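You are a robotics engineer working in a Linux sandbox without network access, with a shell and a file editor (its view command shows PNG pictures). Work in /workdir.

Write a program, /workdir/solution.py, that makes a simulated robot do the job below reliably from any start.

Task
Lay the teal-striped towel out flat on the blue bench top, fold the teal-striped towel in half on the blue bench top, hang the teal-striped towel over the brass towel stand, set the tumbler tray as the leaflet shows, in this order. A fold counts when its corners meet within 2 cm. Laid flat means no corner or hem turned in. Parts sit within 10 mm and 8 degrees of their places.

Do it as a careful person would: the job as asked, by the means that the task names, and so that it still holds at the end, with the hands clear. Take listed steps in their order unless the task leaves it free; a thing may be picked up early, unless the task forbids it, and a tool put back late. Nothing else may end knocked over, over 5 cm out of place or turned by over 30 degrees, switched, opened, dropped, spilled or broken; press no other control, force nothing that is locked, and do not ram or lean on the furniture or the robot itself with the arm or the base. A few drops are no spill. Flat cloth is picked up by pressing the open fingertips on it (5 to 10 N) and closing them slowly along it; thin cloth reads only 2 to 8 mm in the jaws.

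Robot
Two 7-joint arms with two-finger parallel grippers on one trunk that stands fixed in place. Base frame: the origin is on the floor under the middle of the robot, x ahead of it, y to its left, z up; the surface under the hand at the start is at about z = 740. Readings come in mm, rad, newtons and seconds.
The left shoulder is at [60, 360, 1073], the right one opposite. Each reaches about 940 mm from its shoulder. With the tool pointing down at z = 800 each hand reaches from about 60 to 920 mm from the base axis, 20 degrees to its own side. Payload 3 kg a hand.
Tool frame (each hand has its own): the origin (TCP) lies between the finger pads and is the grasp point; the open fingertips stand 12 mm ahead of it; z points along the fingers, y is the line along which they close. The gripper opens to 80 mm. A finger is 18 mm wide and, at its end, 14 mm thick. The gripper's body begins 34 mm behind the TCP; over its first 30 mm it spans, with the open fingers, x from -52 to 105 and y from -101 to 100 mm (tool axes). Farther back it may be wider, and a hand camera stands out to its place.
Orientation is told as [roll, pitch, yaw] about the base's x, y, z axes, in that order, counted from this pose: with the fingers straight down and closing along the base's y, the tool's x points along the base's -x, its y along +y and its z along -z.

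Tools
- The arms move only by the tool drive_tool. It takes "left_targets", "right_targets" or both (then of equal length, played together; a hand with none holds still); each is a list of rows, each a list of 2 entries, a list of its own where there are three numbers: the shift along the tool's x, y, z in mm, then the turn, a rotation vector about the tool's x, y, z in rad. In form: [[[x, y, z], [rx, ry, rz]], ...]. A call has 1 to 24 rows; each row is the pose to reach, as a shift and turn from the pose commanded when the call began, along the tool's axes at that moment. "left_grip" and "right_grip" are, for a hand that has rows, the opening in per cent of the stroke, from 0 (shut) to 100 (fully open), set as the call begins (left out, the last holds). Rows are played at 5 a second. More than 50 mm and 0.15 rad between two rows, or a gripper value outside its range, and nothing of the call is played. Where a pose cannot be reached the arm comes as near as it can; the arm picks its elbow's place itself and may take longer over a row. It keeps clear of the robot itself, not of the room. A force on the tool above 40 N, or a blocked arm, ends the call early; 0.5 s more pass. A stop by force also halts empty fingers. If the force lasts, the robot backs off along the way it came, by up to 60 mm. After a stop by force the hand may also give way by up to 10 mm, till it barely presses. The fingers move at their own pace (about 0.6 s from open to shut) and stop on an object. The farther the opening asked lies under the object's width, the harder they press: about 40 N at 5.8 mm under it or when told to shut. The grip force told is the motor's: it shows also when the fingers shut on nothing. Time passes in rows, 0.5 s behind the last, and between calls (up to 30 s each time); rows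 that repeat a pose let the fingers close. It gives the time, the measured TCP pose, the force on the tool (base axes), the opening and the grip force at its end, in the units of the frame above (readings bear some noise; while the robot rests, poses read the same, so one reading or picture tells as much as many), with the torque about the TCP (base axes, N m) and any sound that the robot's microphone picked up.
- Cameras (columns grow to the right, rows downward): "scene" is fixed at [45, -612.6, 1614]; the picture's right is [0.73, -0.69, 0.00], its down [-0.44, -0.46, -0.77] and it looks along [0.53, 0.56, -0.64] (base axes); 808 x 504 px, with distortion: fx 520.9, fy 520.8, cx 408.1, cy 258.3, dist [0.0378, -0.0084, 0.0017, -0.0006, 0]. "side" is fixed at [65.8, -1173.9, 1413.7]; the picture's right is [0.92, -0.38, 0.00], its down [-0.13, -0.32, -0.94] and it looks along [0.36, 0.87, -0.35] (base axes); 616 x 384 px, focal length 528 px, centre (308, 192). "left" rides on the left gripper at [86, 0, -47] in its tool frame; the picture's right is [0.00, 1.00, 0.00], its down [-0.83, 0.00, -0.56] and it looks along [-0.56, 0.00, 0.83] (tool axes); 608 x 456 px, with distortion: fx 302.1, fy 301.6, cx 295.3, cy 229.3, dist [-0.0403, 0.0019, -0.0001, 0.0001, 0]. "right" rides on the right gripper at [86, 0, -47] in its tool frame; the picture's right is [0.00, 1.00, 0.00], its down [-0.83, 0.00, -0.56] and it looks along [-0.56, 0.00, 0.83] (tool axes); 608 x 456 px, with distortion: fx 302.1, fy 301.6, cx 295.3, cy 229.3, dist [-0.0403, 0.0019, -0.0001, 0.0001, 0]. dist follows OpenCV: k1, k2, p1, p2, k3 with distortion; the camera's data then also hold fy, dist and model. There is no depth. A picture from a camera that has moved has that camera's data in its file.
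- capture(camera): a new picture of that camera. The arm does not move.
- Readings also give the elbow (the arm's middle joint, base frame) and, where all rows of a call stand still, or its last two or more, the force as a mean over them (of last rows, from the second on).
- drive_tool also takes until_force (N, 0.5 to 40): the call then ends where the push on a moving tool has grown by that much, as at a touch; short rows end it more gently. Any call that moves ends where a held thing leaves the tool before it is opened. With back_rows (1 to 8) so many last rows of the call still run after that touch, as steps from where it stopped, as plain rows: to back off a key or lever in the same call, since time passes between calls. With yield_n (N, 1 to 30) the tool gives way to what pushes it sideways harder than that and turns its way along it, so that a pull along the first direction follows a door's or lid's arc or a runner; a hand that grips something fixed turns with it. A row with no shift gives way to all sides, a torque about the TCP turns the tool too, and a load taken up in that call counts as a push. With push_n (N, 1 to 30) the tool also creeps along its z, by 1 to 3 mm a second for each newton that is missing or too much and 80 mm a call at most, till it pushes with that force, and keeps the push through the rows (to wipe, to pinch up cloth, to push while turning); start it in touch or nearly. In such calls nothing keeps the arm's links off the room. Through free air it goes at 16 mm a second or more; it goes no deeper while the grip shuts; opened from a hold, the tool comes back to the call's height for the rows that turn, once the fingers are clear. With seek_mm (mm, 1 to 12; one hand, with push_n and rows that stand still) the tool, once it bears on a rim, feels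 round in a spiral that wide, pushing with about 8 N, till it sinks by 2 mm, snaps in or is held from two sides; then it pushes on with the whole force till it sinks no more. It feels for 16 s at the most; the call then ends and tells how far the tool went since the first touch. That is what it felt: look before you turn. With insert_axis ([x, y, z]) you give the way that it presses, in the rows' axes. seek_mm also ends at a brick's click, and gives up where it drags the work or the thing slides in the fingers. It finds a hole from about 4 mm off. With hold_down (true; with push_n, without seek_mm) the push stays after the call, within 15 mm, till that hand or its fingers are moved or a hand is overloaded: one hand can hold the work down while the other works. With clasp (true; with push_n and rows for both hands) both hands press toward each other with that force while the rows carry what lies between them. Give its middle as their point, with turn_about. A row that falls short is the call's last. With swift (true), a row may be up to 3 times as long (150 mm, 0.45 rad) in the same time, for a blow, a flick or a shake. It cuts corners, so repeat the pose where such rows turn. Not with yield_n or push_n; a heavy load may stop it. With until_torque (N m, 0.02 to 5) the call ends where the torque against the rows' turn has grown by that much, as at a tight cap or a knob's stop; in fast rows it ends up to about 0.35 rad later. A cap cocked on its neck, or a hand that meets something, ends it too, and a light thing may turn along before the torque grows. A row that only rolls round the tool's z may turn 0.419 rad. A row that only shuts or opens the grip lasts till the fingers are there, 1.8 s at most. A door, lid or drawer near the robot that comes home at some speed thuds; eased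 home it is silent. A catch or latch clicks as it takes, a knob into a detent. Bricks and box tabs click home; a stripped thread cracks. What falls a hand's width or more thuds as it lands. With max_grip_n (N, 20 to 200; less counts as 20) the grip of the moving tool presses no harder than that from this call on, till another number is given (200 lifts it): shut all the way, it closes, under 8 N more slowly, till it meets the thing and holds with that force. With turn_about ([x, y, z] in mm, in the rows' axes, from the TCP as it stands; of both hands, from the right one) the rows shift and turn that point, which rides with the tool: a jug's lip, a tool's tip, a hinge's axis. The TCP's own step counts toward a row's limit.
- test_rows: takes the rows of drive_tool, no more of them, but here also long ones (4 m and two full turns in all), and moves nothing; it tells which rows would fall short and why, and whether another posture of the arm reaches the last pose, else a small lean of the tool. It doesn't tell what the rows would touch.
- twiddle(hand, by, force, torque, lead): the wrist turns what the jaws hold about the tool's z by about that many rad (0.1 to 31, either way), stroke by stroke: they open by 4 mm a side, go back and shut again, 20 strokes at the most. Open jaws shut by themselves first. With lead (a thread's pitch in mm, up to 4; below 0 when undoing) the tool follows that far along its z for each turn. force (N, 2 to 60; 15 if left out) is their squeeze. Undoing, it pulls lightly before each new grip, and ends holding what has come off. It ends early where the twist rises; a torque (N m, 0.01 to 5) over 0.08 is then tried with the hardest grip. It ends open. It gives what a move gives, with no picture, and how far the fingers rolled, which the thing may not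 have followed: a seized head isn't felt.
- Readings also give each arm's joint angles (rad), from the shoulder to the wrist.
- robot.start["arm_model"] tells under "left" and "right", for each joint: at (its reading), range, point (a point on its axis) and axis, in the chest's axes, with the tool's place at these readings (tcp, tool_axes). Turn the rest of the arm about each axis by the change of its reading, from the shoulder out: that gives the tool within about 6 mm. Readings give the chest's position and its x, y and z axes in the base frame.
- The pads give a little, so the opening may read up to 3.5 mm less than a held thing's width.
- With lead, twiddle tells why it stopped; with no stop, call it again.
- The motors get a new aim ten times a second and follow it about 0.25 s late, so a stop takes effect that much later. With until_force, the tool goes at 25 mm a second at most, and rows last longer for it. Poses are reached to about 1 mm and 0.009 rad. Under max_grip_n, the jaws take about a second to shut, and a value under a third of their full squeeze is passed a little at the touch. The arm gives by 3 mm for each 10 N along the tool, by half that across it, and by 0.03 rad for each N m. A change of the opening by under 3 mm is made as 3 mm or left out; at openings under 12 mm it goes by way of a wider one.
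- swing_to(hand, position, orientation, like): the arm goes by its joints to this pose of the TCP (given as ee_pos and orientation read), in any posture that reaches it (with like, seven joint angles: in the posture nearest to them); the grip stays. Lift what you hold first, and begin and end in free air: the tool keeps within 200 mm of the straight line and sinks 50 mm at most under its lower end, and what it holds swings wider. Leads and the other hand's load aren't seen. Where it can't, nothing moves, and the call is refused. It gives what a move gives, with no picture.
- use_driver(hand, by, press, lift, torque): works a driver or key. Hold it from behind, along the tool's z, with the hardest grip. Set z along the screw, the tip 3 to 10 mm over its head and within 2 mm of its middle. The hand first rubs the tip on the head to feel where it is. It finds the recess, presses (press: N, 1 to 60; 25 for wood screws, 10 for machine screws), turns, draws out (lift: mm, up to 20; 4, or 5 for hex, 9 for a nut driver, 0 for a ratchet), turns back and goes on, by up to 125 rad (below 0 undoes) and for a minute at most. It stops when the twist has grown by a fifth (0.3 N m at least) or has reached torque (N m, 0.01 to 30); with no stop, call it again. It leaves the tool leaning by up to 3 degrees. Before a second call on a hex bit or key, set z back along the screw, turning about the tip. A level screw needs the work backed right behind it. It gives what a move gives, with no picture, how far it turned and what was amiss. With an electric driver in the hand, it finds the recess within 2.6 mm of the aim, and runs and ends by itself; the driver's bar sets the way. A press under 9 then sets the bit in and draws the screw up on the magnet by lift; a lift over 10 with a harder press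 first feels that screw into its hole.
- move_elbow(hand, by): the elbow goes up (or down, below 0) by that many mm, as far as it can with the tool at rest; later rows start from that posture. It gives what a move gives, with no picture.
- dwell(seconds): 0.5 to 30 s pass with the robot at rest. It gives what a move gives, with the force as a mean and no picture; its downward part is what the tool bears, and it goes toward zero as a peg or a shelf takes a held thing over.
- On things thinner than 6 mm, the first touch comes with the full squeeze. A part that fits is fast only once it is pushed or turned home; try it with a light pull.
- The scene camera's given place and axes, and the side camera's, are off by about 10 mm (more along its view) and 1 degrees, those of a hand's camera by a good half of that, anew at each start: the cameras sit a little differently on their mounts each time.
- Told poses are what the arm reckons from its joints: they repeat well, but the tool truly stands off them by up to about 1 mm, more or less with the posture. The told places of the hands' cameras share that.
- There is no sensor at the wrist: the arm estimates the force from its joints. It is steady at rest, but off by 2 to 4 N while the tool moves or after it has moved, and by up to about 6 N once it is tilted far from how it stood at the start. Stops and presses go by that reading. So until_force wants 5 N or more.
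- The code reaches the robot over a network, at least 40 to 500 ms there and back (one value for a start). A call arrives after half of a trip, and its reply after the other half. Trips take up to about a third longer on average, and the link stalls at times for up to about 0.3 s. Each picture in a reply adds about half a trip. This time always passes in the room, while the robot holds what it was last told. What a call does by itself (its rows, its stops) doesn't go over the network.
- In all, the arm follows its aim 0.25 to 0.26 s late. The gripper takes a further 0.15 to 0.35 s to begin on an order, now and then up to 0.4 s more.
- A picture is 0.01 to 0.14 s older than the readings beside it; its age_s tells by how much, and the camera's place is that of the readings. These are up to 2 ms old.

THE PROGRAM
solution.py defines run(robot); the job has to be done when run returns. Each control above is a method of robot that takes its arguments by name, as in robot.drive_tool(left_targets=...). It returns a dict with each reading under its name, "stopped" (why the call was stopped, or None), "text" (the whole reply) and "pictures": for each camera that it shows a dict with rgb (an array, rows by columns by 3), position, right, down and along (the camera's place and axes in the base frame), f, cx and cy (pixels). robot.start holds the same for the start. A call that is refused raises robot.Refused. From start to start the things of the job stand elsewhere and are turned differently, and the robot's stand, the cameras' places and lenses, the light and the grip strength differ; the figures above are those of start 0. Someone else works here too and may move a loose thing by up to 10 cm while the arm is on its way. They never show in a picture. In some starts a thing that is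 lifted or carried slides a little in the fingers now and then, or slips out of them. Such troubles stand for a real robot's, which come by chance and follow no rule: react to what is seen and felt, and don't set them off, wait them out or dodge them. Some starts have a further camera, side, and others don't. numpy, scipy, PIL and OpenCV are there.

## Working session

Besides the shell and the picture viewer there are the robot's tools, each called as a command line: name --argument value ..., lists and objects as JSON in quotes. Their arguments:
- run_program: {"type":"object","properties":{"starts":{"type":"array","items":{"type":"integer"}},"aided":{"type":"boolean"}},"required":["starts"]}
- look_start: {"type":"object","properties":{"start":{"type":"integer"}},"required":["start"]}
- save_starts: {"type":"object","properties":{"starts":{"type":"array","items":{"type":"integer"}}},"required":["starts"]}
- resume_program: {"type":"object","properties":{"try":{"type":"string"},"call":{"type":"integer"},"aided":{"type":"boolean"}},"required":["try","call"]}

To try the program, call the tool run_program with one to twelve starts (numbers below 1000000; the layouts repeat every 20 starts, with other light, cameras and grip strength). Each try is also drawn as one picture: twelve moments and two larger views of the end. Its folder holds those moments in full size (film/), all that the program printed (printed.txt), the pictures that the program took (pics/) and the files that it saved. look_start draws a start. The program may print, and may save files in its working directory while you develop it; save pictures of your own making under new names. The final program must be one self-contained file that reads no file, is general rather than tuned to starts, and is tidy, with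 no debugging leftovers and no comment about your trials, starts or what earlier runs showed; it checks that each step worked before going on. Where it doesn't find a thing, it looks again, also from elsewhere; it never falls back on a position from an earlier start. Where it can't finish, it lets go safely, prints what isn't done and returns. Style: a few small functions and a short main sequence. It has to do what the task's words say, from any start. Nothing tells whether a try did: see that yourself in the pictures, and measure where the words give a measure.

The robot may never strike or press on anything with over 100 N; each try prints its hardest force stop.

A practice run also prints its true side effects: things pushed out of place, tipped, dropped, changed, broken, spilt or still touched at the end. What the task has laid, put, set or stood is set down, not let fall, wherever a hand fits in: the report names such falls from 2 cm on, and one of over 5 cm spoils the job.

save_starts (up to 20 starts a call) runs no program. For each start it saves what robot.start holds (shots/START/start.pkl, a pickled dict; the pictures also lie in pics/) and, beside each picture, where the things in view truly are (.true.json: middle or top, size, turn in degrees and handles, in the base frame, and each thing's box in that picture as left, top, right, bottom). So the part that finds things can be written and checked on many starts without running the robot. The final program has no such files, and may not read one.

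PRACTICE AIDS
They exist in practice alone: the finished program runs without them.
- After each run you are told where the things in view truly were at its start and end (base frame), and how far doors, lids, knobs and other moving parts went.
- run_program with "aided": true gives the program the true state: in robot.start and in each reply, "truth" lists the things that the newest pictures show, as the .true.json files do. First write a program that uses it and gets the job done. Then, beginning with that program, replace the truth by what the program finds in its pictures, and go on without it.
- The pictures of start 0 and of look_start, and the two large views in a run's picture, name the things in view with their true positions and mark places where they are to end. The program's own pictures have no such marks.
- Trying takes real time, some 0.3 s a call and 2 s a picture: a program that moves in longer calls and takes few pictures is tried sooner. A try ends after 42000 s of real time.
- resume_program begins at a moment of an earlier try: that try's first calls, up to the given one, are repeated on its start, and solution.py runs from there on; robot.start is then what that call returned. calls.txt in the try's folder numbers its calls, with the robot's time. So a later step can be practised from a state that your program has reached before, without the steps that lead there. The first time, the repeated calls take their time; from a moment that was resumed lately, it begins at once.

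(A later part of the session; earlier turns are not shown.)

View /workdir/runs/082_start701/film.png

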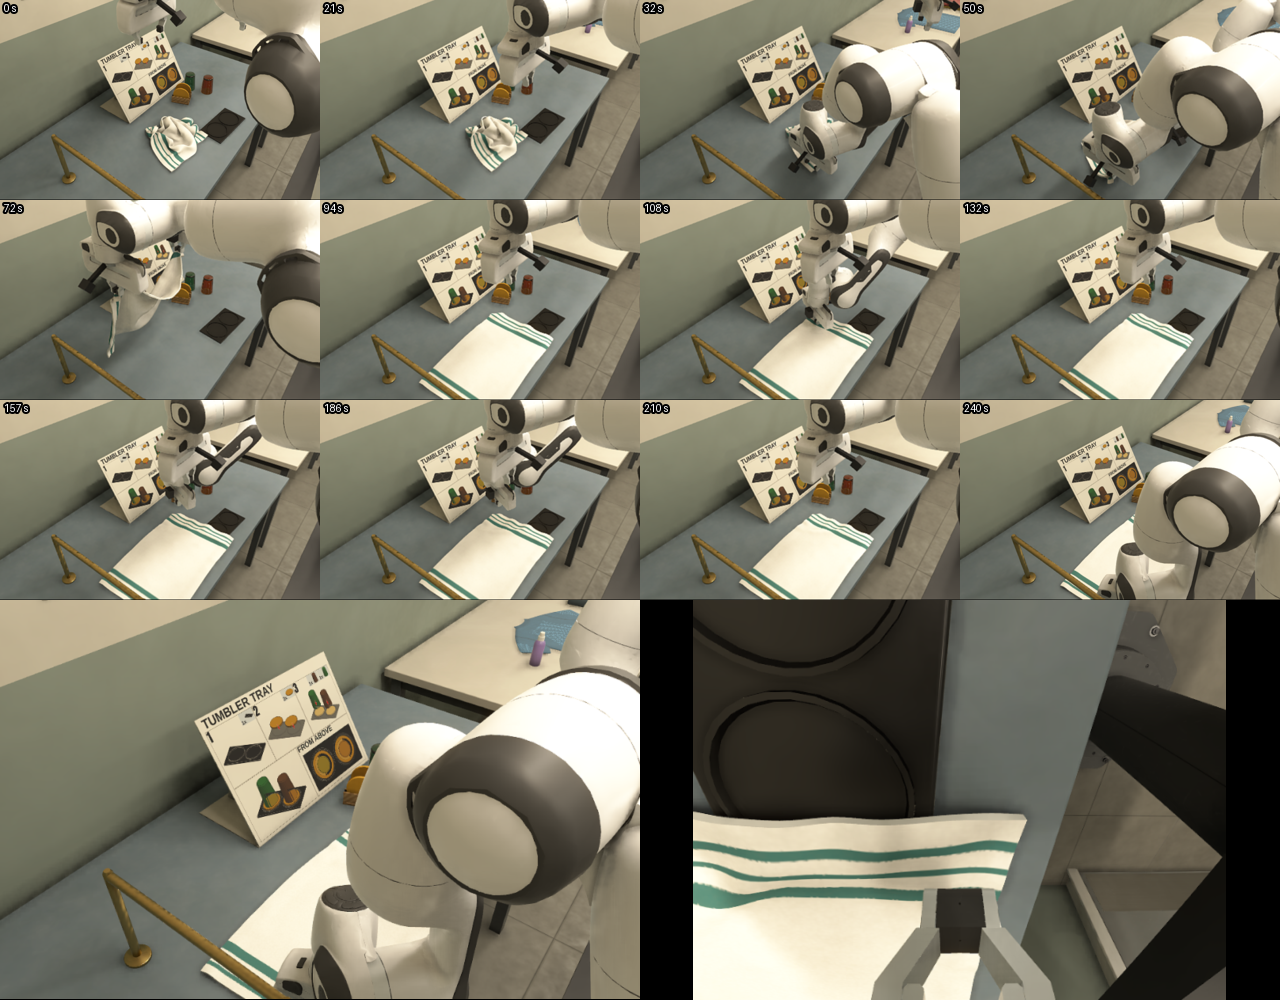

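```bash
cd /workdir && cat make.sh && wc -l src/*.py && cat src/p1.py
```

```text
#!/bin/bash
# make.sh [dev tail files...]; without arguments: the final program
cd /workdir
if [ $# = 0 ]; then cat src/p[1-9].py | grep -v '^ *\(DEBUG\|FAILED\|CHECKPOINT\)(' > solution.py; else cat src/p[1-9].py "$@" > solution.py; fi
python3 -m pyflakes solution.py 2>/dev/null; python3 -c "import ast;ast.parse(open('solution.py').read())"; wc -l solution.py
   79 src/dev.py
   16 src/layouts.py
  422 src/p1.py
  211 src/p2.py
   96 src/p3.py
  458 src/p4.py
  204 src/p5.py
  200 src/p6.py
   86 src/p7.py
   15 src/t.py
   15 src/t0.py
   25 src/t_drop.py
    4 src/t_job.py
 1831 total
"""Lay a towel flat, fold it, hang it over its stand, then set the tumbler tray.

Lengths are in mm and angles in degrees, in the base frame. A hand's pose is
[x, y, z, roll, pitch, yaw]; the place of a thing on the bench is [x, y, yaw].
"""
import itertools
from collections import namedtuple
from contextlib import suppress

import cv2
import numpy as np
from scipy.optimize import least_squares
from scipy.spatial.transform import Rotation

HANDS = ("left", "right")
SIDE, OTHER = {"left": 1, "right": -1}, {"left": "right", "right": "left"}
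SHOULDER = {"left": np.array([60, 360, 1073]), "right": np.array([60, -360, 1073])}
MID_YAW = {"left": -65, "right": 65}       # middle of each wrist's travel
CAMERA = np.array([86, 0, -47])            # hand camera in the tool frame
CAMERA_TILT = 34                           # between its view and the fingers

BENCH = 740
CLOTH = BENCH + 4
TOWEL_LENGTH, TOWEL_WIDTH = 480, 298
INSET = 20                                 # a corner is pinched this far inside both edges
CREASE_INSET = 42                          # the folded towel is pinched this far from its crease
RAIL, RAIL_LENGTH = BENCH + 213, 360
LEAFLET_SLOPE, LEAFLET_HEIGHT = np.tan(np.radians(30)), 262
TRAY_FLOOR, RING_OFFSET = BENCH + 6, 47    # the rings lie this far from the tray's middle
MAT_RADIUS, MAT_TOP = 38, TRAY_FLOOR + 6
MAT_CENTRE, SLOTS = BENCH + 44, (22, -22)  # where the mats stand in their rack
GLASS_HEIGHT = 85


class Setback(Exception):
    """A step did not come out as it should."""


class OutOfReach(Setback):
    """An arm cannot get where it is needed."""


# ------------------------------------------------------------------ geometry

def unit(yaw):
    return np.array([np.cos(np.radians(yaw)), np.sin(np.radians(yaw))])


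def bearing(vector):
    return np.degrees(np.arctan2(vector[1], vector[0]))


def wrap(angle, middle=0, period=360):
    return (angle - middle + period / 2) % period - period / 2 + middle


def ramp(value, low, high):
    return np.clip((value - low) / (high - low), 0, 1)


def lattice(*ticks):
    return np.array(list(itertools.product(*ticks)), float)


def rod(start, end, count):
    return np.linspace(start, end, count)


def ring(radius, z, angles=range(0, 360, 20)):
    return np.array([[*(radius * unit(angle)), z] for angle in angles])


def put(points, places):
    """Points of a thing's own frame in the base frame, for one place or many."""
    x, y, yaw = np.moveaxis(np.asarray(places, float)[..., None], -2, 0)
    u, v, z = np.asarray(points, float).T
    cos, sin = np.cos(np.radians(yaw)), np.sin(np.radians(yaw))
    return np.stack(np.broadcast_arrays(x + u * cos - v * sin, y + u * sin + v * cos, z), -1)


def axes_of(pose):
    turn = Rotation.from_euler("xyz", np.asarray(pose)[..., 3:], degrees=True)
    return turn.as_matrix() @ np.diag([-1, 1, -1])


def hand_pose(xy, z, yaw, pitch=0, roll=0):
    return np.array([xy[0], xy[1], z, roll, pitch, yaw], float)


def shifted(pose, dx=0, dy=0, dz=0):
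    return np.add(pose, [dx, dy, dz, 0, 0, 0])


def backed_off(pose, distance):
    return shifted(pose, *(-distance * axes_of(pose)[:, 2]))


def viewpoint(xy, distance, yaw=0, tilt=5, aside=0):
    """The hand's pose from which its camera sees a spot of the bench, `tilt` off the vertical
    and `aside` off the picture's middle, away from the fingers."""
    pose = hand_pose(xy, BENCH, yaw, CAMERA_TILT - aside - tilt)
    ahead, across = unit(CAMERA_TILT - aside)
    return shifted(pose, *(-axes_of(pose) @ (CAMERA + distance * np.array([-across, 0, ahead]))))


# ------------------------------------------------------------------ pictures

class View:
    """A hand camera's picture, with the correction of that camera's mount."""

    def __init__(self, picture, mount=np.zeros(6)):
        told = np.column_stack([picture[key] for key in ("right", "down", "along")])
        self.origin = picture["position"] + told @ mount[3:]
        self.axes = told @ Rotation.from_rotvec(mount[:3]).as_matrix()
        self.lens = np.array([[picture["f"], 0, picture["cx"]],
                              [0, picture.get("fy", picture["f"]), picture["cy"]], [0, 0, 1]])
        self.dist = np.array(picture.get("dist", np.zeros(5)), float)
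        self.rgb = np.asarray(picture["rgb"])
        self.maps = {}

    def pixels(self, points):
        x, y, z = np.moveaxis((points - self.origin) @ self.axes, -1, 0)
        x, y = x / np.maximum(z, 1), y / np.maximum(z, 1)
        r2 = np.minimum(x * x + y * y, 3)
        gain = 1 + self.dist[0] * r2 + self.dist[1] * r2 * r2
        return np.stack([x * gain, y * gain], -1) * np.diag(self.lens)[:2] + self.lens[:2, 2]

    def rays(self, pixels):
        """Unit directions in the camera's own axes."""
        flat = cv2.undistortPoints(pixels.reshape(-1, 1, 2), self.lens, self.dist)[:, 0]
        rays = np.column_stack([flat, np.ones(len(flat))])
        return rays / np.linalg.norm(rays, axis=1, keepdims=True)

    def read(self, image, points):
        """The image's values where the points appear; NaN outside the picture."""
        pixels = self.pixels(points).astype(np.float32).reshape(-1, 2)
        rows = np.resize(pixels, (len(pixels) // 1000 + 1, 1000, 2))
        values = cv2.remap(image, rows, None, cv2.INTER_LINEAR, borderValue=(np.nan,) * 3)
        return values.reshape(-1, *image.shape[2:])[:len(pixels)].reshape(
            points.shape[:-1] + image.shape[2:])

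    def logs(self):
        return np.log(cv2.GaussianBlur(self.rgb.astype(np.float32), (0, 0), 0.7) + 2)

    def classify(self, tint, pose, opening):
        """Rate each pixel from 0 to 1 for each material, by its colour against the bench's."""
        logs = self.logs()
        red, blue = (logs[..., c] - logs[..., 1] - tint[c] for c in (0, 2))
        bench = ramp(np.hypot(red, blue), 0.09, 0.04)
        light = logs[..., 1] - np.median(logs[..., 1][bench >= min(1, bench.max())])
        white = ramp(light + 1.5 * np.clip(red - blue, 0, 0.2), 0.35, 0.55) * ramp(blue, -0.35, -0.25)
        teal = ramp(red - 0.8 * blue, -0.05, -0.25) * ramp(logs[..., 0], np.log(245), np.log(215))
        darker = cv2.morphologyEx(logs[..., 0], cv2.MORPH_BLACKHAT, np.ones((41, 41)))
        warm = ramp(red, 0.12, 0.22) * ramp(blue, -0.25, -0.4)
        mat = warm * ramp(blue, -0.65, -0.95)
        tray = ramp(red, 0.03, 0.07) * ramp(red - blue, 0.45, 0.35) * ramp(light, 0.3, 0.1)
        maps = {"bench": bench * ramp(light, 0.5, 0.35), "teal": teal, "warm": warm,
                "stripe": ramp(red - 0.8 * blue, 0.12, -0.05) * ramp(darker, 0.03, 0.15),
                "striped": cv2.dilate(teal, np.ones((21, 21))),
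                "cloth": np.minimum(white + teal, 1),
                "brass": warm * ramp(red, 0.45, 0.35),
                "green": ramp(blue, -0.08, -0.2) * ramp(red, 0.04, -0.04) * (1 - teal),
                "brown": ramp(red, 0.15, 0.35) * ramp(red + blue, -0.12, 0.02),
                "mat": mat, "tray": tray, "tray or mat": np.maximum(tray, mat)}
        hidden = np.zeros(light.shape, np.float32)
        for side in (1, -1):
            finger = [[x, side * (opening / 2 + y), z] for x in (-12, 12)
                      for y, z in ((-4, 14), (17, 14), (-4, -12), (17, -4), (8, -34), (46, -34))]
            outline = self.pixels(pose[:3] + finger @ axes_of(pose).T).astype(np.int32)
            cv2.fillConvexPoly(hidden, cv2.convexHull(outline), np.nan)
        self.maps = {name: (cv2.GaussianBlur(image, (0, 0), 0.7) + hidden).astype(np.float32)
                     for name, image in maps.items()}
        return self


def bench_tint(views):
    """Log colour of the bench against its green: the bluest wide area in one camera's pictures."""
    spots = lattice(range(250, 900, 10), range(-600, 500, 10), [BENCH])
    colours = np.concatenate([view.read(view.logs(), spots) for view in views])
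    colours = (colours - colours[:, 1:2])[~np.isnan(colours[:, 0])]
    blueness = colours[:, 2] - colours[:, 0]
    return np.median(colours[abs(blueness - np.percentile(blueness, 85)) < 0.06], axis=0)


def match_features(views):
    """Features seen in two views: the two views' numbers and the ray in each."""
    found = []
    for view in views:
        grey = cv2.cvtColor(view.rgb, cv2.COLOR_RGB2GRAY)
        keys, looks = cv2.SIFT_create(1200, contrastThreshold=0.015).detectAndCompute(grey, None)
        found.append((view.rays(cv2.KeyPoint_convert(keys) - 0.25), looks))
    pairs = [(i, j, found[i][0][best.queryIdx], found[j][0][best.trainIdx])
             for i, j in itertools.combinations(range(len(views)), 2)
             for best, second in cv2.BFMatcher().knnMatch(found[i][1], found[j][1], k=2)
             if best.distance < 0.8 * second.distance]
    return [np.array(column) for column in zip(*pairs)]


def calibrate(shots):
    """The mounts that make the matched rays of (hand, picture) shots meet, and where they meet."""
    first, second, ray_a, ray_b = match_features([View(picture) for _, picture in shots])
    spread = np.tile(np.repeat([0.01, 7], 3), 2)

    def meet(guess):
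        mounts = dict(zip(HANDS, (guess * spread).reshape(2, 6)))
        views = [View(picture, mounts[hand]) for hand, picture in shots]
        axes, origins = np.array([v.axes for v in views]), np.array([v.origin for v in views])
        a, b = np.einsum("nij,nj->ni", axes[first], ray_a), np.einsum("nij,nj->ni", axes[second], ray_b)
        base, normal = origins[second] - origins[first], np.cross(a, b)
        size = np.linalg.norm(normal, axis=1)
        s, t = ((np.cross(base, ray) * normal).sum(1) / size ** 2 for ray in (b, a))
        miss = views[0].lens[0, 0] * (base * normal).sum(1) / size / np.hypot(s, t)
        sound = (size > 0.1) & (np.minimum(s, t) > 200) & (np.minimum(s, t) < 1600)
        return miss, sound, origins[first] + a * s[:, None], mounts

    guess = np.zeros(12)
    for gate, scale in ((15, 3), (4, 0.5), (1.5, 0.5)):
        miss, sound = meet(guess)[:2]
        keep = sound & (abs(miss) < gate)
        guess = least_squares(lambda g: np.r_[meet(g)[0][keep] / scale, g], guess, loss="soft_l1").x
    points, mounts = meet(guess)[2:]
    return mounts, points[keep]


# ------------------------------------------------------------ finding things

# A model has a landmark, which must show its material, and cues: each is a material,
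# points of the thing that show it and points beside the thing that do not.
Model = namedtuple("Model", "material landmark cues")
Match = namedtuple("Match", "place score")


def glass_radius(from_mouth):
    return np.interp(from_mouth, [0, GLASS_HEIGHT], [29.5, 23.7])


def glass_points(margin=0):
    return np.concatenate([ring(glass_radius(z) + margin, BENCH + z) for z in (2, 42, 84)])


def glass_model(colour):
    return Model(colour, [0, 0, BENCH + 42], [(colour, glass_points(-3), None)])


def outline_cue(colour, silhouette):
    return colour, np.r_[silhouette(-2), silhouette(-6)], np.r_[silhouette(2), silhouette(6)]


def standing_model(colour, z):
    """The outline of a glass that stands mouth down at a height, seen along its x."""
    def silhouette(margin):
        sides = [ring(glass_radius(up) + margin, z + up, (-90, 90)) for up in range(25, 80, 10)]
        return np.concatenate([ring(glass_radius(85) + margin, z + 85, range(-90, 91, 10)), *sides])
    return Model(colour, [0, 0, z + 85], [outline_cue(colour, silhouette)])


def lying_model(colour):
    """The outline of a glass that lies with its mouth toward its x, seen from above."""
    def silhouette(margin):
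        sides = [[GLASS_HEIGHT / 2 - up, side * (glass_radius(up) + margin), BENCH + glass_radius(up)]
                 for up in range(5, 85, 5) for side in (1, -1)]
        ends = lattice(np.array([1, -1]) * (GLASS_HEIGHT / 2 + 2 * margin), range(-18, 19, 6), [BENCH + 27])
        return np.r_[sides, ends]
    return Model(colour, [0, 0, BENCH + 27], [outline_cue(colour, silhouette)])


def mat_arcs(slots, *radii):
    return np.array([[r * c, slot, MAT_CENTRE + r * s] for slot in slots for r in radii
                     for c, s in map(unit, range(0, 181, 18))]).reshape(-1, 3)


def rack_model(slots):
    return Model("warm", [0, 0, BENCH + 20], [("mat", mat_arcs(slots, 27, 31, 35), mat_arcs(slots, 39, 43))])


def rim_model():
    """A standing mat, seen edge on."""
    return Model("mat", [0, 0, MAT_CENTRE + 36], [("mat", mat_arcs((-2, 0, 2), 36), mat_arcs((-7, -5, 5, 7), 36))])


def mat_model(z):
    return Model("mat", [0, 0, z], [("mat", np.r_[ring(31, z), ring(35, z)], np.r_[ring(39, z), ring(43, z)])])


def outline(half_x, half_y, z, count=10):
    corners = [[half_x * i, half_y * j, z] for i, j in ((1, 1), (-1, 1), (-1, -1), (1, -1), (1, 1))]
    return np.concatenate([rod(a, b, count) for a, b in zip(corners, corners[1:])])


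def tray_model():
    def rims(z, *margins):
        return np.concatenate([outline(100 + m, 53 + m, z) for m in margins])
    return Model("tray or mat", [0, 0, TRAY_FLOOR], [("tray", rims(BENCH + 7, -2, -8), rims(BENCH + 4, 3, 9))])


def stand_points(count):
    ends = [[-RAIL_LENGTH / 2, 0, RAIL], [RAIL_LENGTH / 2, 0, RAIL]]
    return np.concatenate([rod(*ends, count)] + [rod(end, [*end[:2], BENCH + 5], count) for end in ends])


def stand_model():
    skin = np.concatenate([stand_points(10) + offset for offset in 4 * np.r_[np.eye(3), -np.eye(3)]])
    return Model("brass", [0, 0, RAIL], [("brass", skin, None)])


def patch(side, along, across=(3, 9, 16), z=CLOTH):
    """Points of the towel, given from a corner along its long edge and across, in the frame
    of that corner's pinch point: x runs in along the long edge, the hem toward y * side."""
    return (lattice(along, across, [z]) - [INSET, INSET, 0]) * [1, side, 1]


def stripe_cue(side, across):
    return "stripe", patch(side, (19, 22, 42, 63, 73), across), patch(side, (5, 11, 29, 35, 51), across)


def edge_cues(side, size=1, z=CLOTH):
    along, across = size * np.array([6, 14, 24, 34, 46]), size * np.array([4, 9, 14])
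    return [("cloth", patch(side, (4, 9), across, z), patch(side, (-4, -9), across, z)),
            ("cloth", patch(side, along, (3, 7), z), patch(side, along, (-3, -7), z))]


def corner_model(side, size=1):
    """A corner that lies flat."""
    stripes = stripe_cue(side, size * np.array([3, 9, 16]))
    return Model("teal", patch(side, [68], [10])[0], edge_cues(side, size) + [stripes])


def tip_model(side):
    """A corner that sticks out of a heap, however bent; a pleat has more cloth beside it."""
    free = "cloth", patch(side, (6, 20, 34), (3, 7)), patch(side, (-8, 6, 20, 34), (-14, -22, -32))
    striped = "striped", patch(side, (22, 42, 60), [6]), None
    return Model("striped", patch(side, [55], [8])[0], edge_cues(side) + [free, striped])


def end_model():
    """Any end that sticks out of a heap, against its x."""
    beside = np.r_[ring(30, CLOTH, range(60, 301, 20)), ring(42, CLOTH, range(120, 241, 20))]
    return Model("striped", [20, 0, CLOTH], [("cloth", lattice((-16, -8, 4, 20), (-3, 3), [CLOTH]), beside)])


def crease_model(side):
    """An end of the fold's crease; it is pinched farther in than a corner, to catch both layers."""
    deeper = np.array([CREASE_INSET - INSET, -4 * side, 0])
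    cues = [(material, on - deeper, off - deeper) for material, on, off in edge_cues(side, 2.2, CLOTH + 6)]
    return Model("cloth", [0, 0, CLOTH + 8], cues)


def shown(views, material, points):
    """How much each point looks like a material, as a mean over the views that see it."""
    values = np.array([view.read(view.maps[material], points) for view in views])
    seen = ~np.isnan(values)
    return np.where(seen, values, 0).sum(0) / np.maximum(seen.sum(0), min(len(views), 2))


def score(views, cues, places):
    """From 0 to 1; every cue has to fit for a high score."""
    def level(material, points):
        return 0 if points is None else shown(views, material, put(points, places)).mean(-1)
    contrasts = [level(material, on) - level(material, off) for material, on, off in cues]
    return (np.mean(contrasts, axis=0) + np.min(contrasts, axis=0)) / 2


def refine(views, cues, place, turn):
    steps = lattice((0, -1, 1), (0, -1, 1), (0, -1, 1)) * [3, 3, turn]
    for shrink in 0.85 ** np.arange(16):
        trials = place + steps * shrink
        scores = score(views, cues, trials)
        place = trials[scores.argmax()]
    return Match(place, scores.max())


def search(views, model, spots, yaws=(0,), count=1):
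    """The best matches of a model whose landmark is at one of the spots, best first."""
    there = shown(views, model.material, np.column_stack([spots, np.full(len(spots), model.landmark[2])]))
    spots = spots[np.argsort(-there)[:min((there > 0.4).sum(), 2500)]]
    if not len(spots):
        return [Match(np.zeros(3), 0)]
    places = [np.column_stack([spots - put([model.landmark], [0, 0, yaw])[0, :2], np.full(len(spots), yaw)])
              for yaw in yaws]
    scores = np.concatenate([score(views, model.cues, part) for part in places])
    places, matches = np.concatenate(places), []
    for _ in range(count):
        place = places[scores.argmax()]
        matches.append(refine(views, model.cues, place, np.ptp(yaws) / len(yaws) / 2))
        scores[np.linalg.norm(places[:, :2] - place[:2], axis=1) < 50] = -1
    return sorted(matches, key=lambda match: -match.score)


def around(xy, span, step=3):
    ticks = np.arange(-span, span + 1, step)
    return lattice(ticks, ticks) + xy[:2]


def locate(views, model, guess, span, turn=0):
    """The best match within `span` and `turn` of a guessed place."""
    landmark = put([model.landmark], guess)[0]
    return search(views, model, around(landmark, span), guess[2] + np.linspace(-turn, turn, turn // 4 + 1))[0]


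def find_front(views):
    """x of the bench's front edge."""
    xs = np.arange(120, 620, 2)
    spots = lattice(xs, range(-550, 400, 10), [BENCH]).reshape(len(xs), -1, 3)
    blue = np.median(shown(views, "bench", spots), axis=1)
    return xs[np.argmax(blue > 0.3)]


def find_leaflet(points, front):
    """The middle of the leaflet's lower edge with the way it faces, and its half width."""
    points = points[(points[:, 0] > front + 280) & (abs(points[:, 2] - BENCH - 140) < 125)]
    best = np.zeros(len(points), bool)
    for yaw in np.arange(-40, 40, 0.5):
        depth = points[:, :2] @ unit(yaw) - (points[:, 2] - BENCH) * LEAFLET_SLOPE
        near = abs(depth[:, None] - depth[::5]) < 4
        on = near[:, near.sum(0).argmax()]
        if on.sum() > best.sum():
            best, facing, distance = on, yaw, np.median(depth[on])
    if best.sum() < 30:
        raise Setback("the leaflet was not found")
    low, high = np.percentile(points[best, :2] @ unit(facing + 90), [1, 99])
    middle = distance * unit(facing) + (low + high) / 2 * unit(facing + 90)
    return np.array([*middle, facing]), (high - low) / 2 + 30
```

```bash
cd /workdir && cat src/p2.py src/p3.py
```

```text
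# ------------------------------------------------------------------ the robot

def hand_boxes(opening):
    """Boxes in the tool frame round the fingers, their links, body, camera, handle and wrist."""
    half = opening / 2
    return np.array([[[-10, -half - 15, -10], [10, half + 15, 12]],
                     [[-12, -half - 35, -34], [12, half + 35, -10]],
                     [[-52, -101, -110], [35, 101, -34]],
                     [[35, -22, -72], [108, 22, -30]],
                     [[-92, -25, -150], [0, 25, -100]],
                     [[-60, -60, -270], [60, 60, -110]]])


PARKED = {hand: hand_pose([420, 450 * SIDE[hand]], BENCH + 380, MID_YAW[hand] / 2) for hand in HANDS}
EASY_POSTURE = [0, -0.3, 0, 2.2, 0, 1.4, 0]
LOAD = np.array([[-34, -34, -72], [34, 34, 22]])      # round a mat or glass in the fingers


def box_distance(points, low, high):
    """From each point to a box; below zero inside it."""
    beyond = np.maximum(low - points, points - high)
    return np.linalg.norm(np.maximum(beyond, 0), axis=-1) + np.minimum(beyond.max(-1), 0)


def between(waypoints, step=45, turn=7.5):
    """Poses that lead through the waypoints, for one hand or for both, in small enough steps."""
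    poses = []
    for start, end in zip(waypoints, waypoints[1:]):
        change = (end - start).reshape(-1, 6)
        count = max(np.linalg.norm(change[:, :3], axis=1).max() / step, abs(change[:, 3:]).sum(1).max() / turn)
        poses.extend(np.linspace(start, end, int(np.ceil(count)) + 1)[1:])
    return np.array(poses or waypoints[-1:])


def rows_from(start, poses):
    axes = axes_of(start)
    turns = Rotation.from_matrix(axes.T @ axes_of(poses)).as_rotvec()
    return np.stack([(poses[:, :3] - start[:3]) @ axes, turns], 1).tolist()


class Cell:
    """The robot, with what it has found out about its cameras and the bench."""

    def __init__(self, robot):
        self.robot, self.state = robot, dict(robot.start)
        self.mounts, self.tints = {}, {}
        self.shapes = {name: thing.shape for name, thing in THINGS.items()}
        self.shapes["mat"] = ring(MAT_RADIUS, BENCH + 6)
        self.places, self.bodies = {}, {}
        self.front, self.towel, self.lower_corners = None, None, None
        self.load, self.taken_at, self.pinching = None, None, set()
        self.setbacks, self.touch_ups, self.lifts = 0, 0, []

    def pose(self, hand):
        roll, pitch, yaw = np.degrees(self.state[hand + "_orientation"])
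        return np.array([*self.state[hand + "_ee_pos"], roll, pitch, wrap(yaw, MID_YAW[hand])])

    def poses(self, names=HANDS):
        return np.array([self.pose(hand) for hand in names])

    def width(self, hand):
        return self.state[hand + "_width"]

    def picture(self, hand):
        return self.robot.capture(camera=hand)["pictures"][hand]

    def look(self, hand):
        view = View(self.picture(hand), self.mounts[hand])
        return view.classify(self.tints[hand], self.pose(hand), self.width(hand))

    def note(self, name, place):
        self.places[name], self.bodies[name] = place, put(self.shapes[name], place)

    def obstacles(self, without=()):
        return np.concatenate([body for name, body in self.bodies.items() if name not in without])

    def clearance(self, hand, poses, opening, without=()):
        """The least room that the hand and its load have at any of these poses, both from the
        things on the bench and from the pose where the elbow is fully bent."""
        points, boxes, least = self.obstacles(without), hand_boxes(opening), 60
        for pose in np.reshape(poses, (-1, 6)):
            axes = axes_of(pose)
            flange = pose[:3] - 207 * axes[:, 2]
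            inward = np.cross(axes[:, 2], np.cross(SHOULDER[hand] - flange, axes[:, 2]))
            wrist = flange + 88 * inward / np.linalg.norm(inward)
            near = points[np.linalg.norm(points - pose[:3], axis=1) < 340] - pose[:3]
            least = min(least, np.linalg.norm(points - wrist, axis=1).min() - 85,
                        (np.linalg.norm(SHOULDER[hand] - wrist) - 195) / 2,
                        box_distance((near @ axes)[:, None], boxes[:, 0], boxes[:, 1]).min(initial=least))
            if self.load and hand == "right" and self.width(hand) < 65:   # not a mat that is held flat
                least = box_distance(near, *LOAD).min(initial=least)
        return least

    def reaches(self, paths):
        """Whether the hands can follow these waypoints from where they are."""
        poses = between([self.poses(paths), *np.stack(list(paths.values()), 1)], step=1000, turn=100)
        return "short" not in self.robot.test_rows(**self.rows(paths, poses))["text"]

    def rows(self, names, poses):
        return {hand + "_targets": rows_from(self.pose(hand), poses[:, i]) for i, hand in enumerate(names)}

    def move(self, paths, opening=None, step=45, hold=0, **options):
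        """Lead hands through their waypoints, {hand: poses}; tells whether a touch ended it."""
        poses = between([self.poses(paths), *np.stack(list(paths.values()), 1)], step)
        poses = np.concatenate([poses, poses[-1:].repeat(hold, 0)])
        if opening is not None:
            options.update({hand + "_grip": opening / 0.8 for hand in paths})
        for part in np.array_split(poses, -(-len(poses) // 22)):
            catch_up = between([self.poses(paths), part[0]], 48, 8)
            if len(catch_up) > 3:
                break
            self.state.update(self.robot.drive_tool(**self.rows(paths, np.r_[catch_up, part[1:]]), **options))
            stopped = self.state["stopped"]
            if stopped and "until_force" in options and ("as was asked" in stopped or "its limit" in stopped):
                return True
            if stopped:
                raise Setback(stopped)
        missed = np.linalg.norm((self.poses(paths) - poses[-1])[:, :3], axis=1).max()
        if missed > 10 and "push_n" not in options:
            raise OutOfReach("an arm did not reach its pose")
        return False

    def grip(self, hand, opening, hold=2, **options):
        self.move({hand: [self.pose(hand)]}, opening, hold=hold, **options)

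    def route(self, hand, poses):
        """The lowest clear way to the first of these poses from which the arm can follow the rest."""
        start, goal = self.pose(hand), poses[0]

        def via(pose, height, out=0):
            radial = pose[:2] - SHOULDER[hand][:2]
            outward = max(out - np.linalg.norm(radial), 0) * unit(bearing(radial))
            return shifted(pose, *outward, max(height - pose[2], 0))
        middle = (start + goal) / 2
        routes = [[via(start, height, out), via(middle, height, 1.1 * out), via(goal, height, out), goal]
                  for height in (0, BENCH + 180, BENCH + 260, BENCH + 340) for out in (0, 360)]
        opening = self.width(hand)
        ends = max(self.clearance(hand, [start, goal], opening) - 2, -5)
        rooms = np.array([self.clearance(hand, between([start, *route], 25), opening) for route in routes])
        order = np.argsort(-np.minimum(rooms, min(25, ends)), kind="stable")
        return next((routes[i] for i in order[rooms[order] >= min(5, ends)][:3]
                     if self.reaches({hand: routes[i] + list(poses[1:])})), None)

    def swing(self, hand, pose):
        """Go to a pose by the joints, into the arm's easy posture."""
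        with suppress(self.robot.Refused):
            self.state.update(self.robot.swing_to(hand=hand, position=pose[:3].tolist(), like=EASY_POSTURE,
                                                  orientation=np.radians(pose[3:]).tolist()))

    def raise_elbow(self, hand):
        """Bring back an elbow that has swung out sideways, with the hand at rest."""
        elbow, tool = (self.state[hand + part] - SHOULDER[hand] for part in ("_elbow", "_ee_pos"))
        if abs(elbow[:2] @ unit(bearing(tool) + 90)) > 110:
            with suppress(self.robot.Refused):
                self.state.update(self.robot.move_elbow(hand=hand, by=300))

    def relax(self, hand):
        """Untwist the upper arm of a free hand."""
        if abs(self.state[hand + "_joint angles"][2]) > 0.7:
            self.swing(hand, self.pose(hand))

    def unwind(self, hand):
        """Raise the hand, if need be by a swing, and park the arm in its easy posture."""
        pose = self.pose(hand)
        height = max(pose[2], BENCH + 340)
        with suppress(Setback):
            self.move({hand: [shifted(pose, dz=height - pose[2])]})
        if BENCH + 90 < self.pose(hand)[2] < BENCH + 200:
            self.swing(hand, hand_pose(pose, height, pose[5]))
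        if self.pose(hand)[2] > BENCH + 200:
            self.swing(hand, PARKED[hand])

    def go(self, hand, ways, opening, what, without=(), enough=15):
        """Of several lists of waypoints, take the first that has room and is in reach, and travel
        to its beginning. If the arm's posture is in the way, unwind it and try once more."""
        routes = {}

        def usable(way):
            routes[hand] = self.route(hand, way)
            return routes[hand]
        for last in (False, True):
            try:
                way = choose(ways, lambda way: self.clearance(hand, between(way, 25), opening, without),
                             usable, what, enough)
                self.move({hand: routes[hand]}, None if self.load and hand == "right" else opening)
                return way
            except OutOfReach:
                if last:
                    raise
                self.unwind(hand)

    def park(self, hand):
        self.go(hand, [[PARKED[hand]]], 80, "park")
        self.relax(hand)


def choose(options, room, usable, what, enough=15, least=3):
    """The first usable option with enough room; failing that, the usable one with the most."""
    tight = []
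    for option in options:
        space = room(option)
        if space >= enough and usable(option):
            return option
        if least <= space < enough:
            tight.append((-space, len(tight), option))
    for _, _, option in sorted(tight):
        if usable(option):
            return option
    raise OutOfReach("there is no room to " + what)


# ------------------------------------------------------------------ the survey

def stand_shape():
    feet = [ring(26, BENCH + 5) + [x, 0, 0] for x in (-RAIL_LENGTH / 2, RAIL_LENGTH / 2)]
    return np.concatenate([stand_points(24) + offset for offset in 9 * np.r_[np.eye(3), -np.eye(3)]] + feet)


def leaflet_shape(half_width):
    across, up = lattice(np.linspace(-half_width, half_width, 30), np.linspace(0, LEAFLET_HEIGHT, 18)).T
    return np.column_stack([up * LEAFLET_SLOPE, across, BENCH + up])


def rack_shape(slots):
    return np.concatenate([outline(40, 36, BENCH + 40), mat_arcs(slots, MAT_RADIUS)])


Thing = namedtuple("Thing", "model yaws shape")
THINGS = {"stand": Thing(stand_model(), range(-15, 16, 3), stand_shape()),
          "tray": Thing(tray_model(), range(0, 180, 10), outline(100, 53, BENCH + 9, 20)),
          "rack": Thing(rack_model(SLOTS), range(-90, 90, 10), rack_shape(SLOTS)),
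          "green": Thing(glass_model("green"), (0,), glass_points()),
          "brown": Thing(glass_model("brown"), (0,), glass_points())}

SURVEY = [{"left": [viewpoint([520, 150], 560)], "right": [viewpoint([570, -300], 560)]},
          {"left": [viewpoint([600, 330], 520, 35, 25)], "right": [viewpoint([600, -380], 500, -35, 25)]},
          {"left": [viewpoint([620, 40], 480, -60, 32)], "right": [viewpoint([620, -200], 480, 60, 32)]}]


def bench_spots(cell):
    """Spots of the bench that are not behind the leaflet."""
    spots = lattice(np.arange(cell.front, cell.front + 520, 4), np.arange(-720, 620, 4))
    leaflet = cell.places["leaflet"]
    depth, across = ((spots - leaflet[:2]) @ unit(leaflet[2] + turn) for turn in (0, 90))
    return spots[(depth < 0) | (abs(across) > 220)]


def survey(cell):
    """Look over the bench, calibrate the hand cameras on it and find every thing but the towel."""
    shots = []
    aside = 40 * min(cell.setbacks, 1) * unit(100 * cell.setbacks)
    for paths in [None] + SURVEY:
        if paths:
            cell.move({hand: shifted(paths[hand], *aside) for hand in HANDS}, 80, hold=1)
        shots += [(hand, cell.picture(hand), cell.pose(hand)) for hand in HANDS]
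    cell.mounts, points = calibrate([shot[:2] for shot in shots])
    cell.tints = {hand: bench_tint([View(picture) for _, picture, _ in shots[i::2]])
                  for i, hand in enumerate(HANDS)}
    views = [View(picture, cell.mounts[hand]).classify(cell.tints[hand], pose, 80)
             for hand, picture, pose in shots]
    cell.front = find_front(views[2:4])
    leaflet, half_width = find_leaflet(points, cell.front)
    cell.shapes["leaflet"] = leaflet_shape(half_width)
    cell.note("leaflet", leaflet)
    for name, thing in THINGS.items():
        match = search(views, thing.model, bench_spots(cell), thing.yaws)[0]
        if match.score < 0.3:
            raise Setback("the %s was not found" % name)
        cell.note(name, match.place)
    cell.towel = free_middle(cell)
    return True


def free_middle(cell):
    """The middle of the free part of the bench, beside the stand."""
    return np.array([max(cell.front + 130, 380), cell.places["stand"][1] - 310, 0])


def recheck(cell, view):
    """Follow up loose things that a view shows to have been moved."""
    for name in ("tray", "rack", "green", "brown"):
        thing, place = THINGS[name], cell.places[name]
        if score([view], thing.model.cues, place) < 0.3:
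            match = search([view], thing.model, around(place, 120, 4), thing.yaws)[0]
            if match.score > 0.55:
                cell.note(name, match.place)


def overview(cell, xy, distance=470):
    """The left camera's view of a spot from above, with the right arm and the fingers out of its way."""
    cell.park("right")
    ways = [[viewpoint(xy, distance - less, yaw, tilt, 10)]
            for less in (0, 60) for yaw in (0, -30) for tilt in np.roll((15, 22, 8), cell.setbacks)]
    cell.go("left", ways, 0, "look at the towel")
    cell.relax("left")
    view = cell.look("left")
    recheck(cell, view)
    return view


def peek(cell, hand, xy):
    """A hand camera's close view of a spot, from that hand's side."""
    ways = [[viewpoint(xy, distance, -SIDE[hand] * yaw, 24)] for distance in (300, 380) for yaw in (75, 45, 105, 15)]
    cell.go(hand, ways, 0, "look at the towel")
    return cell.look(hand)
```

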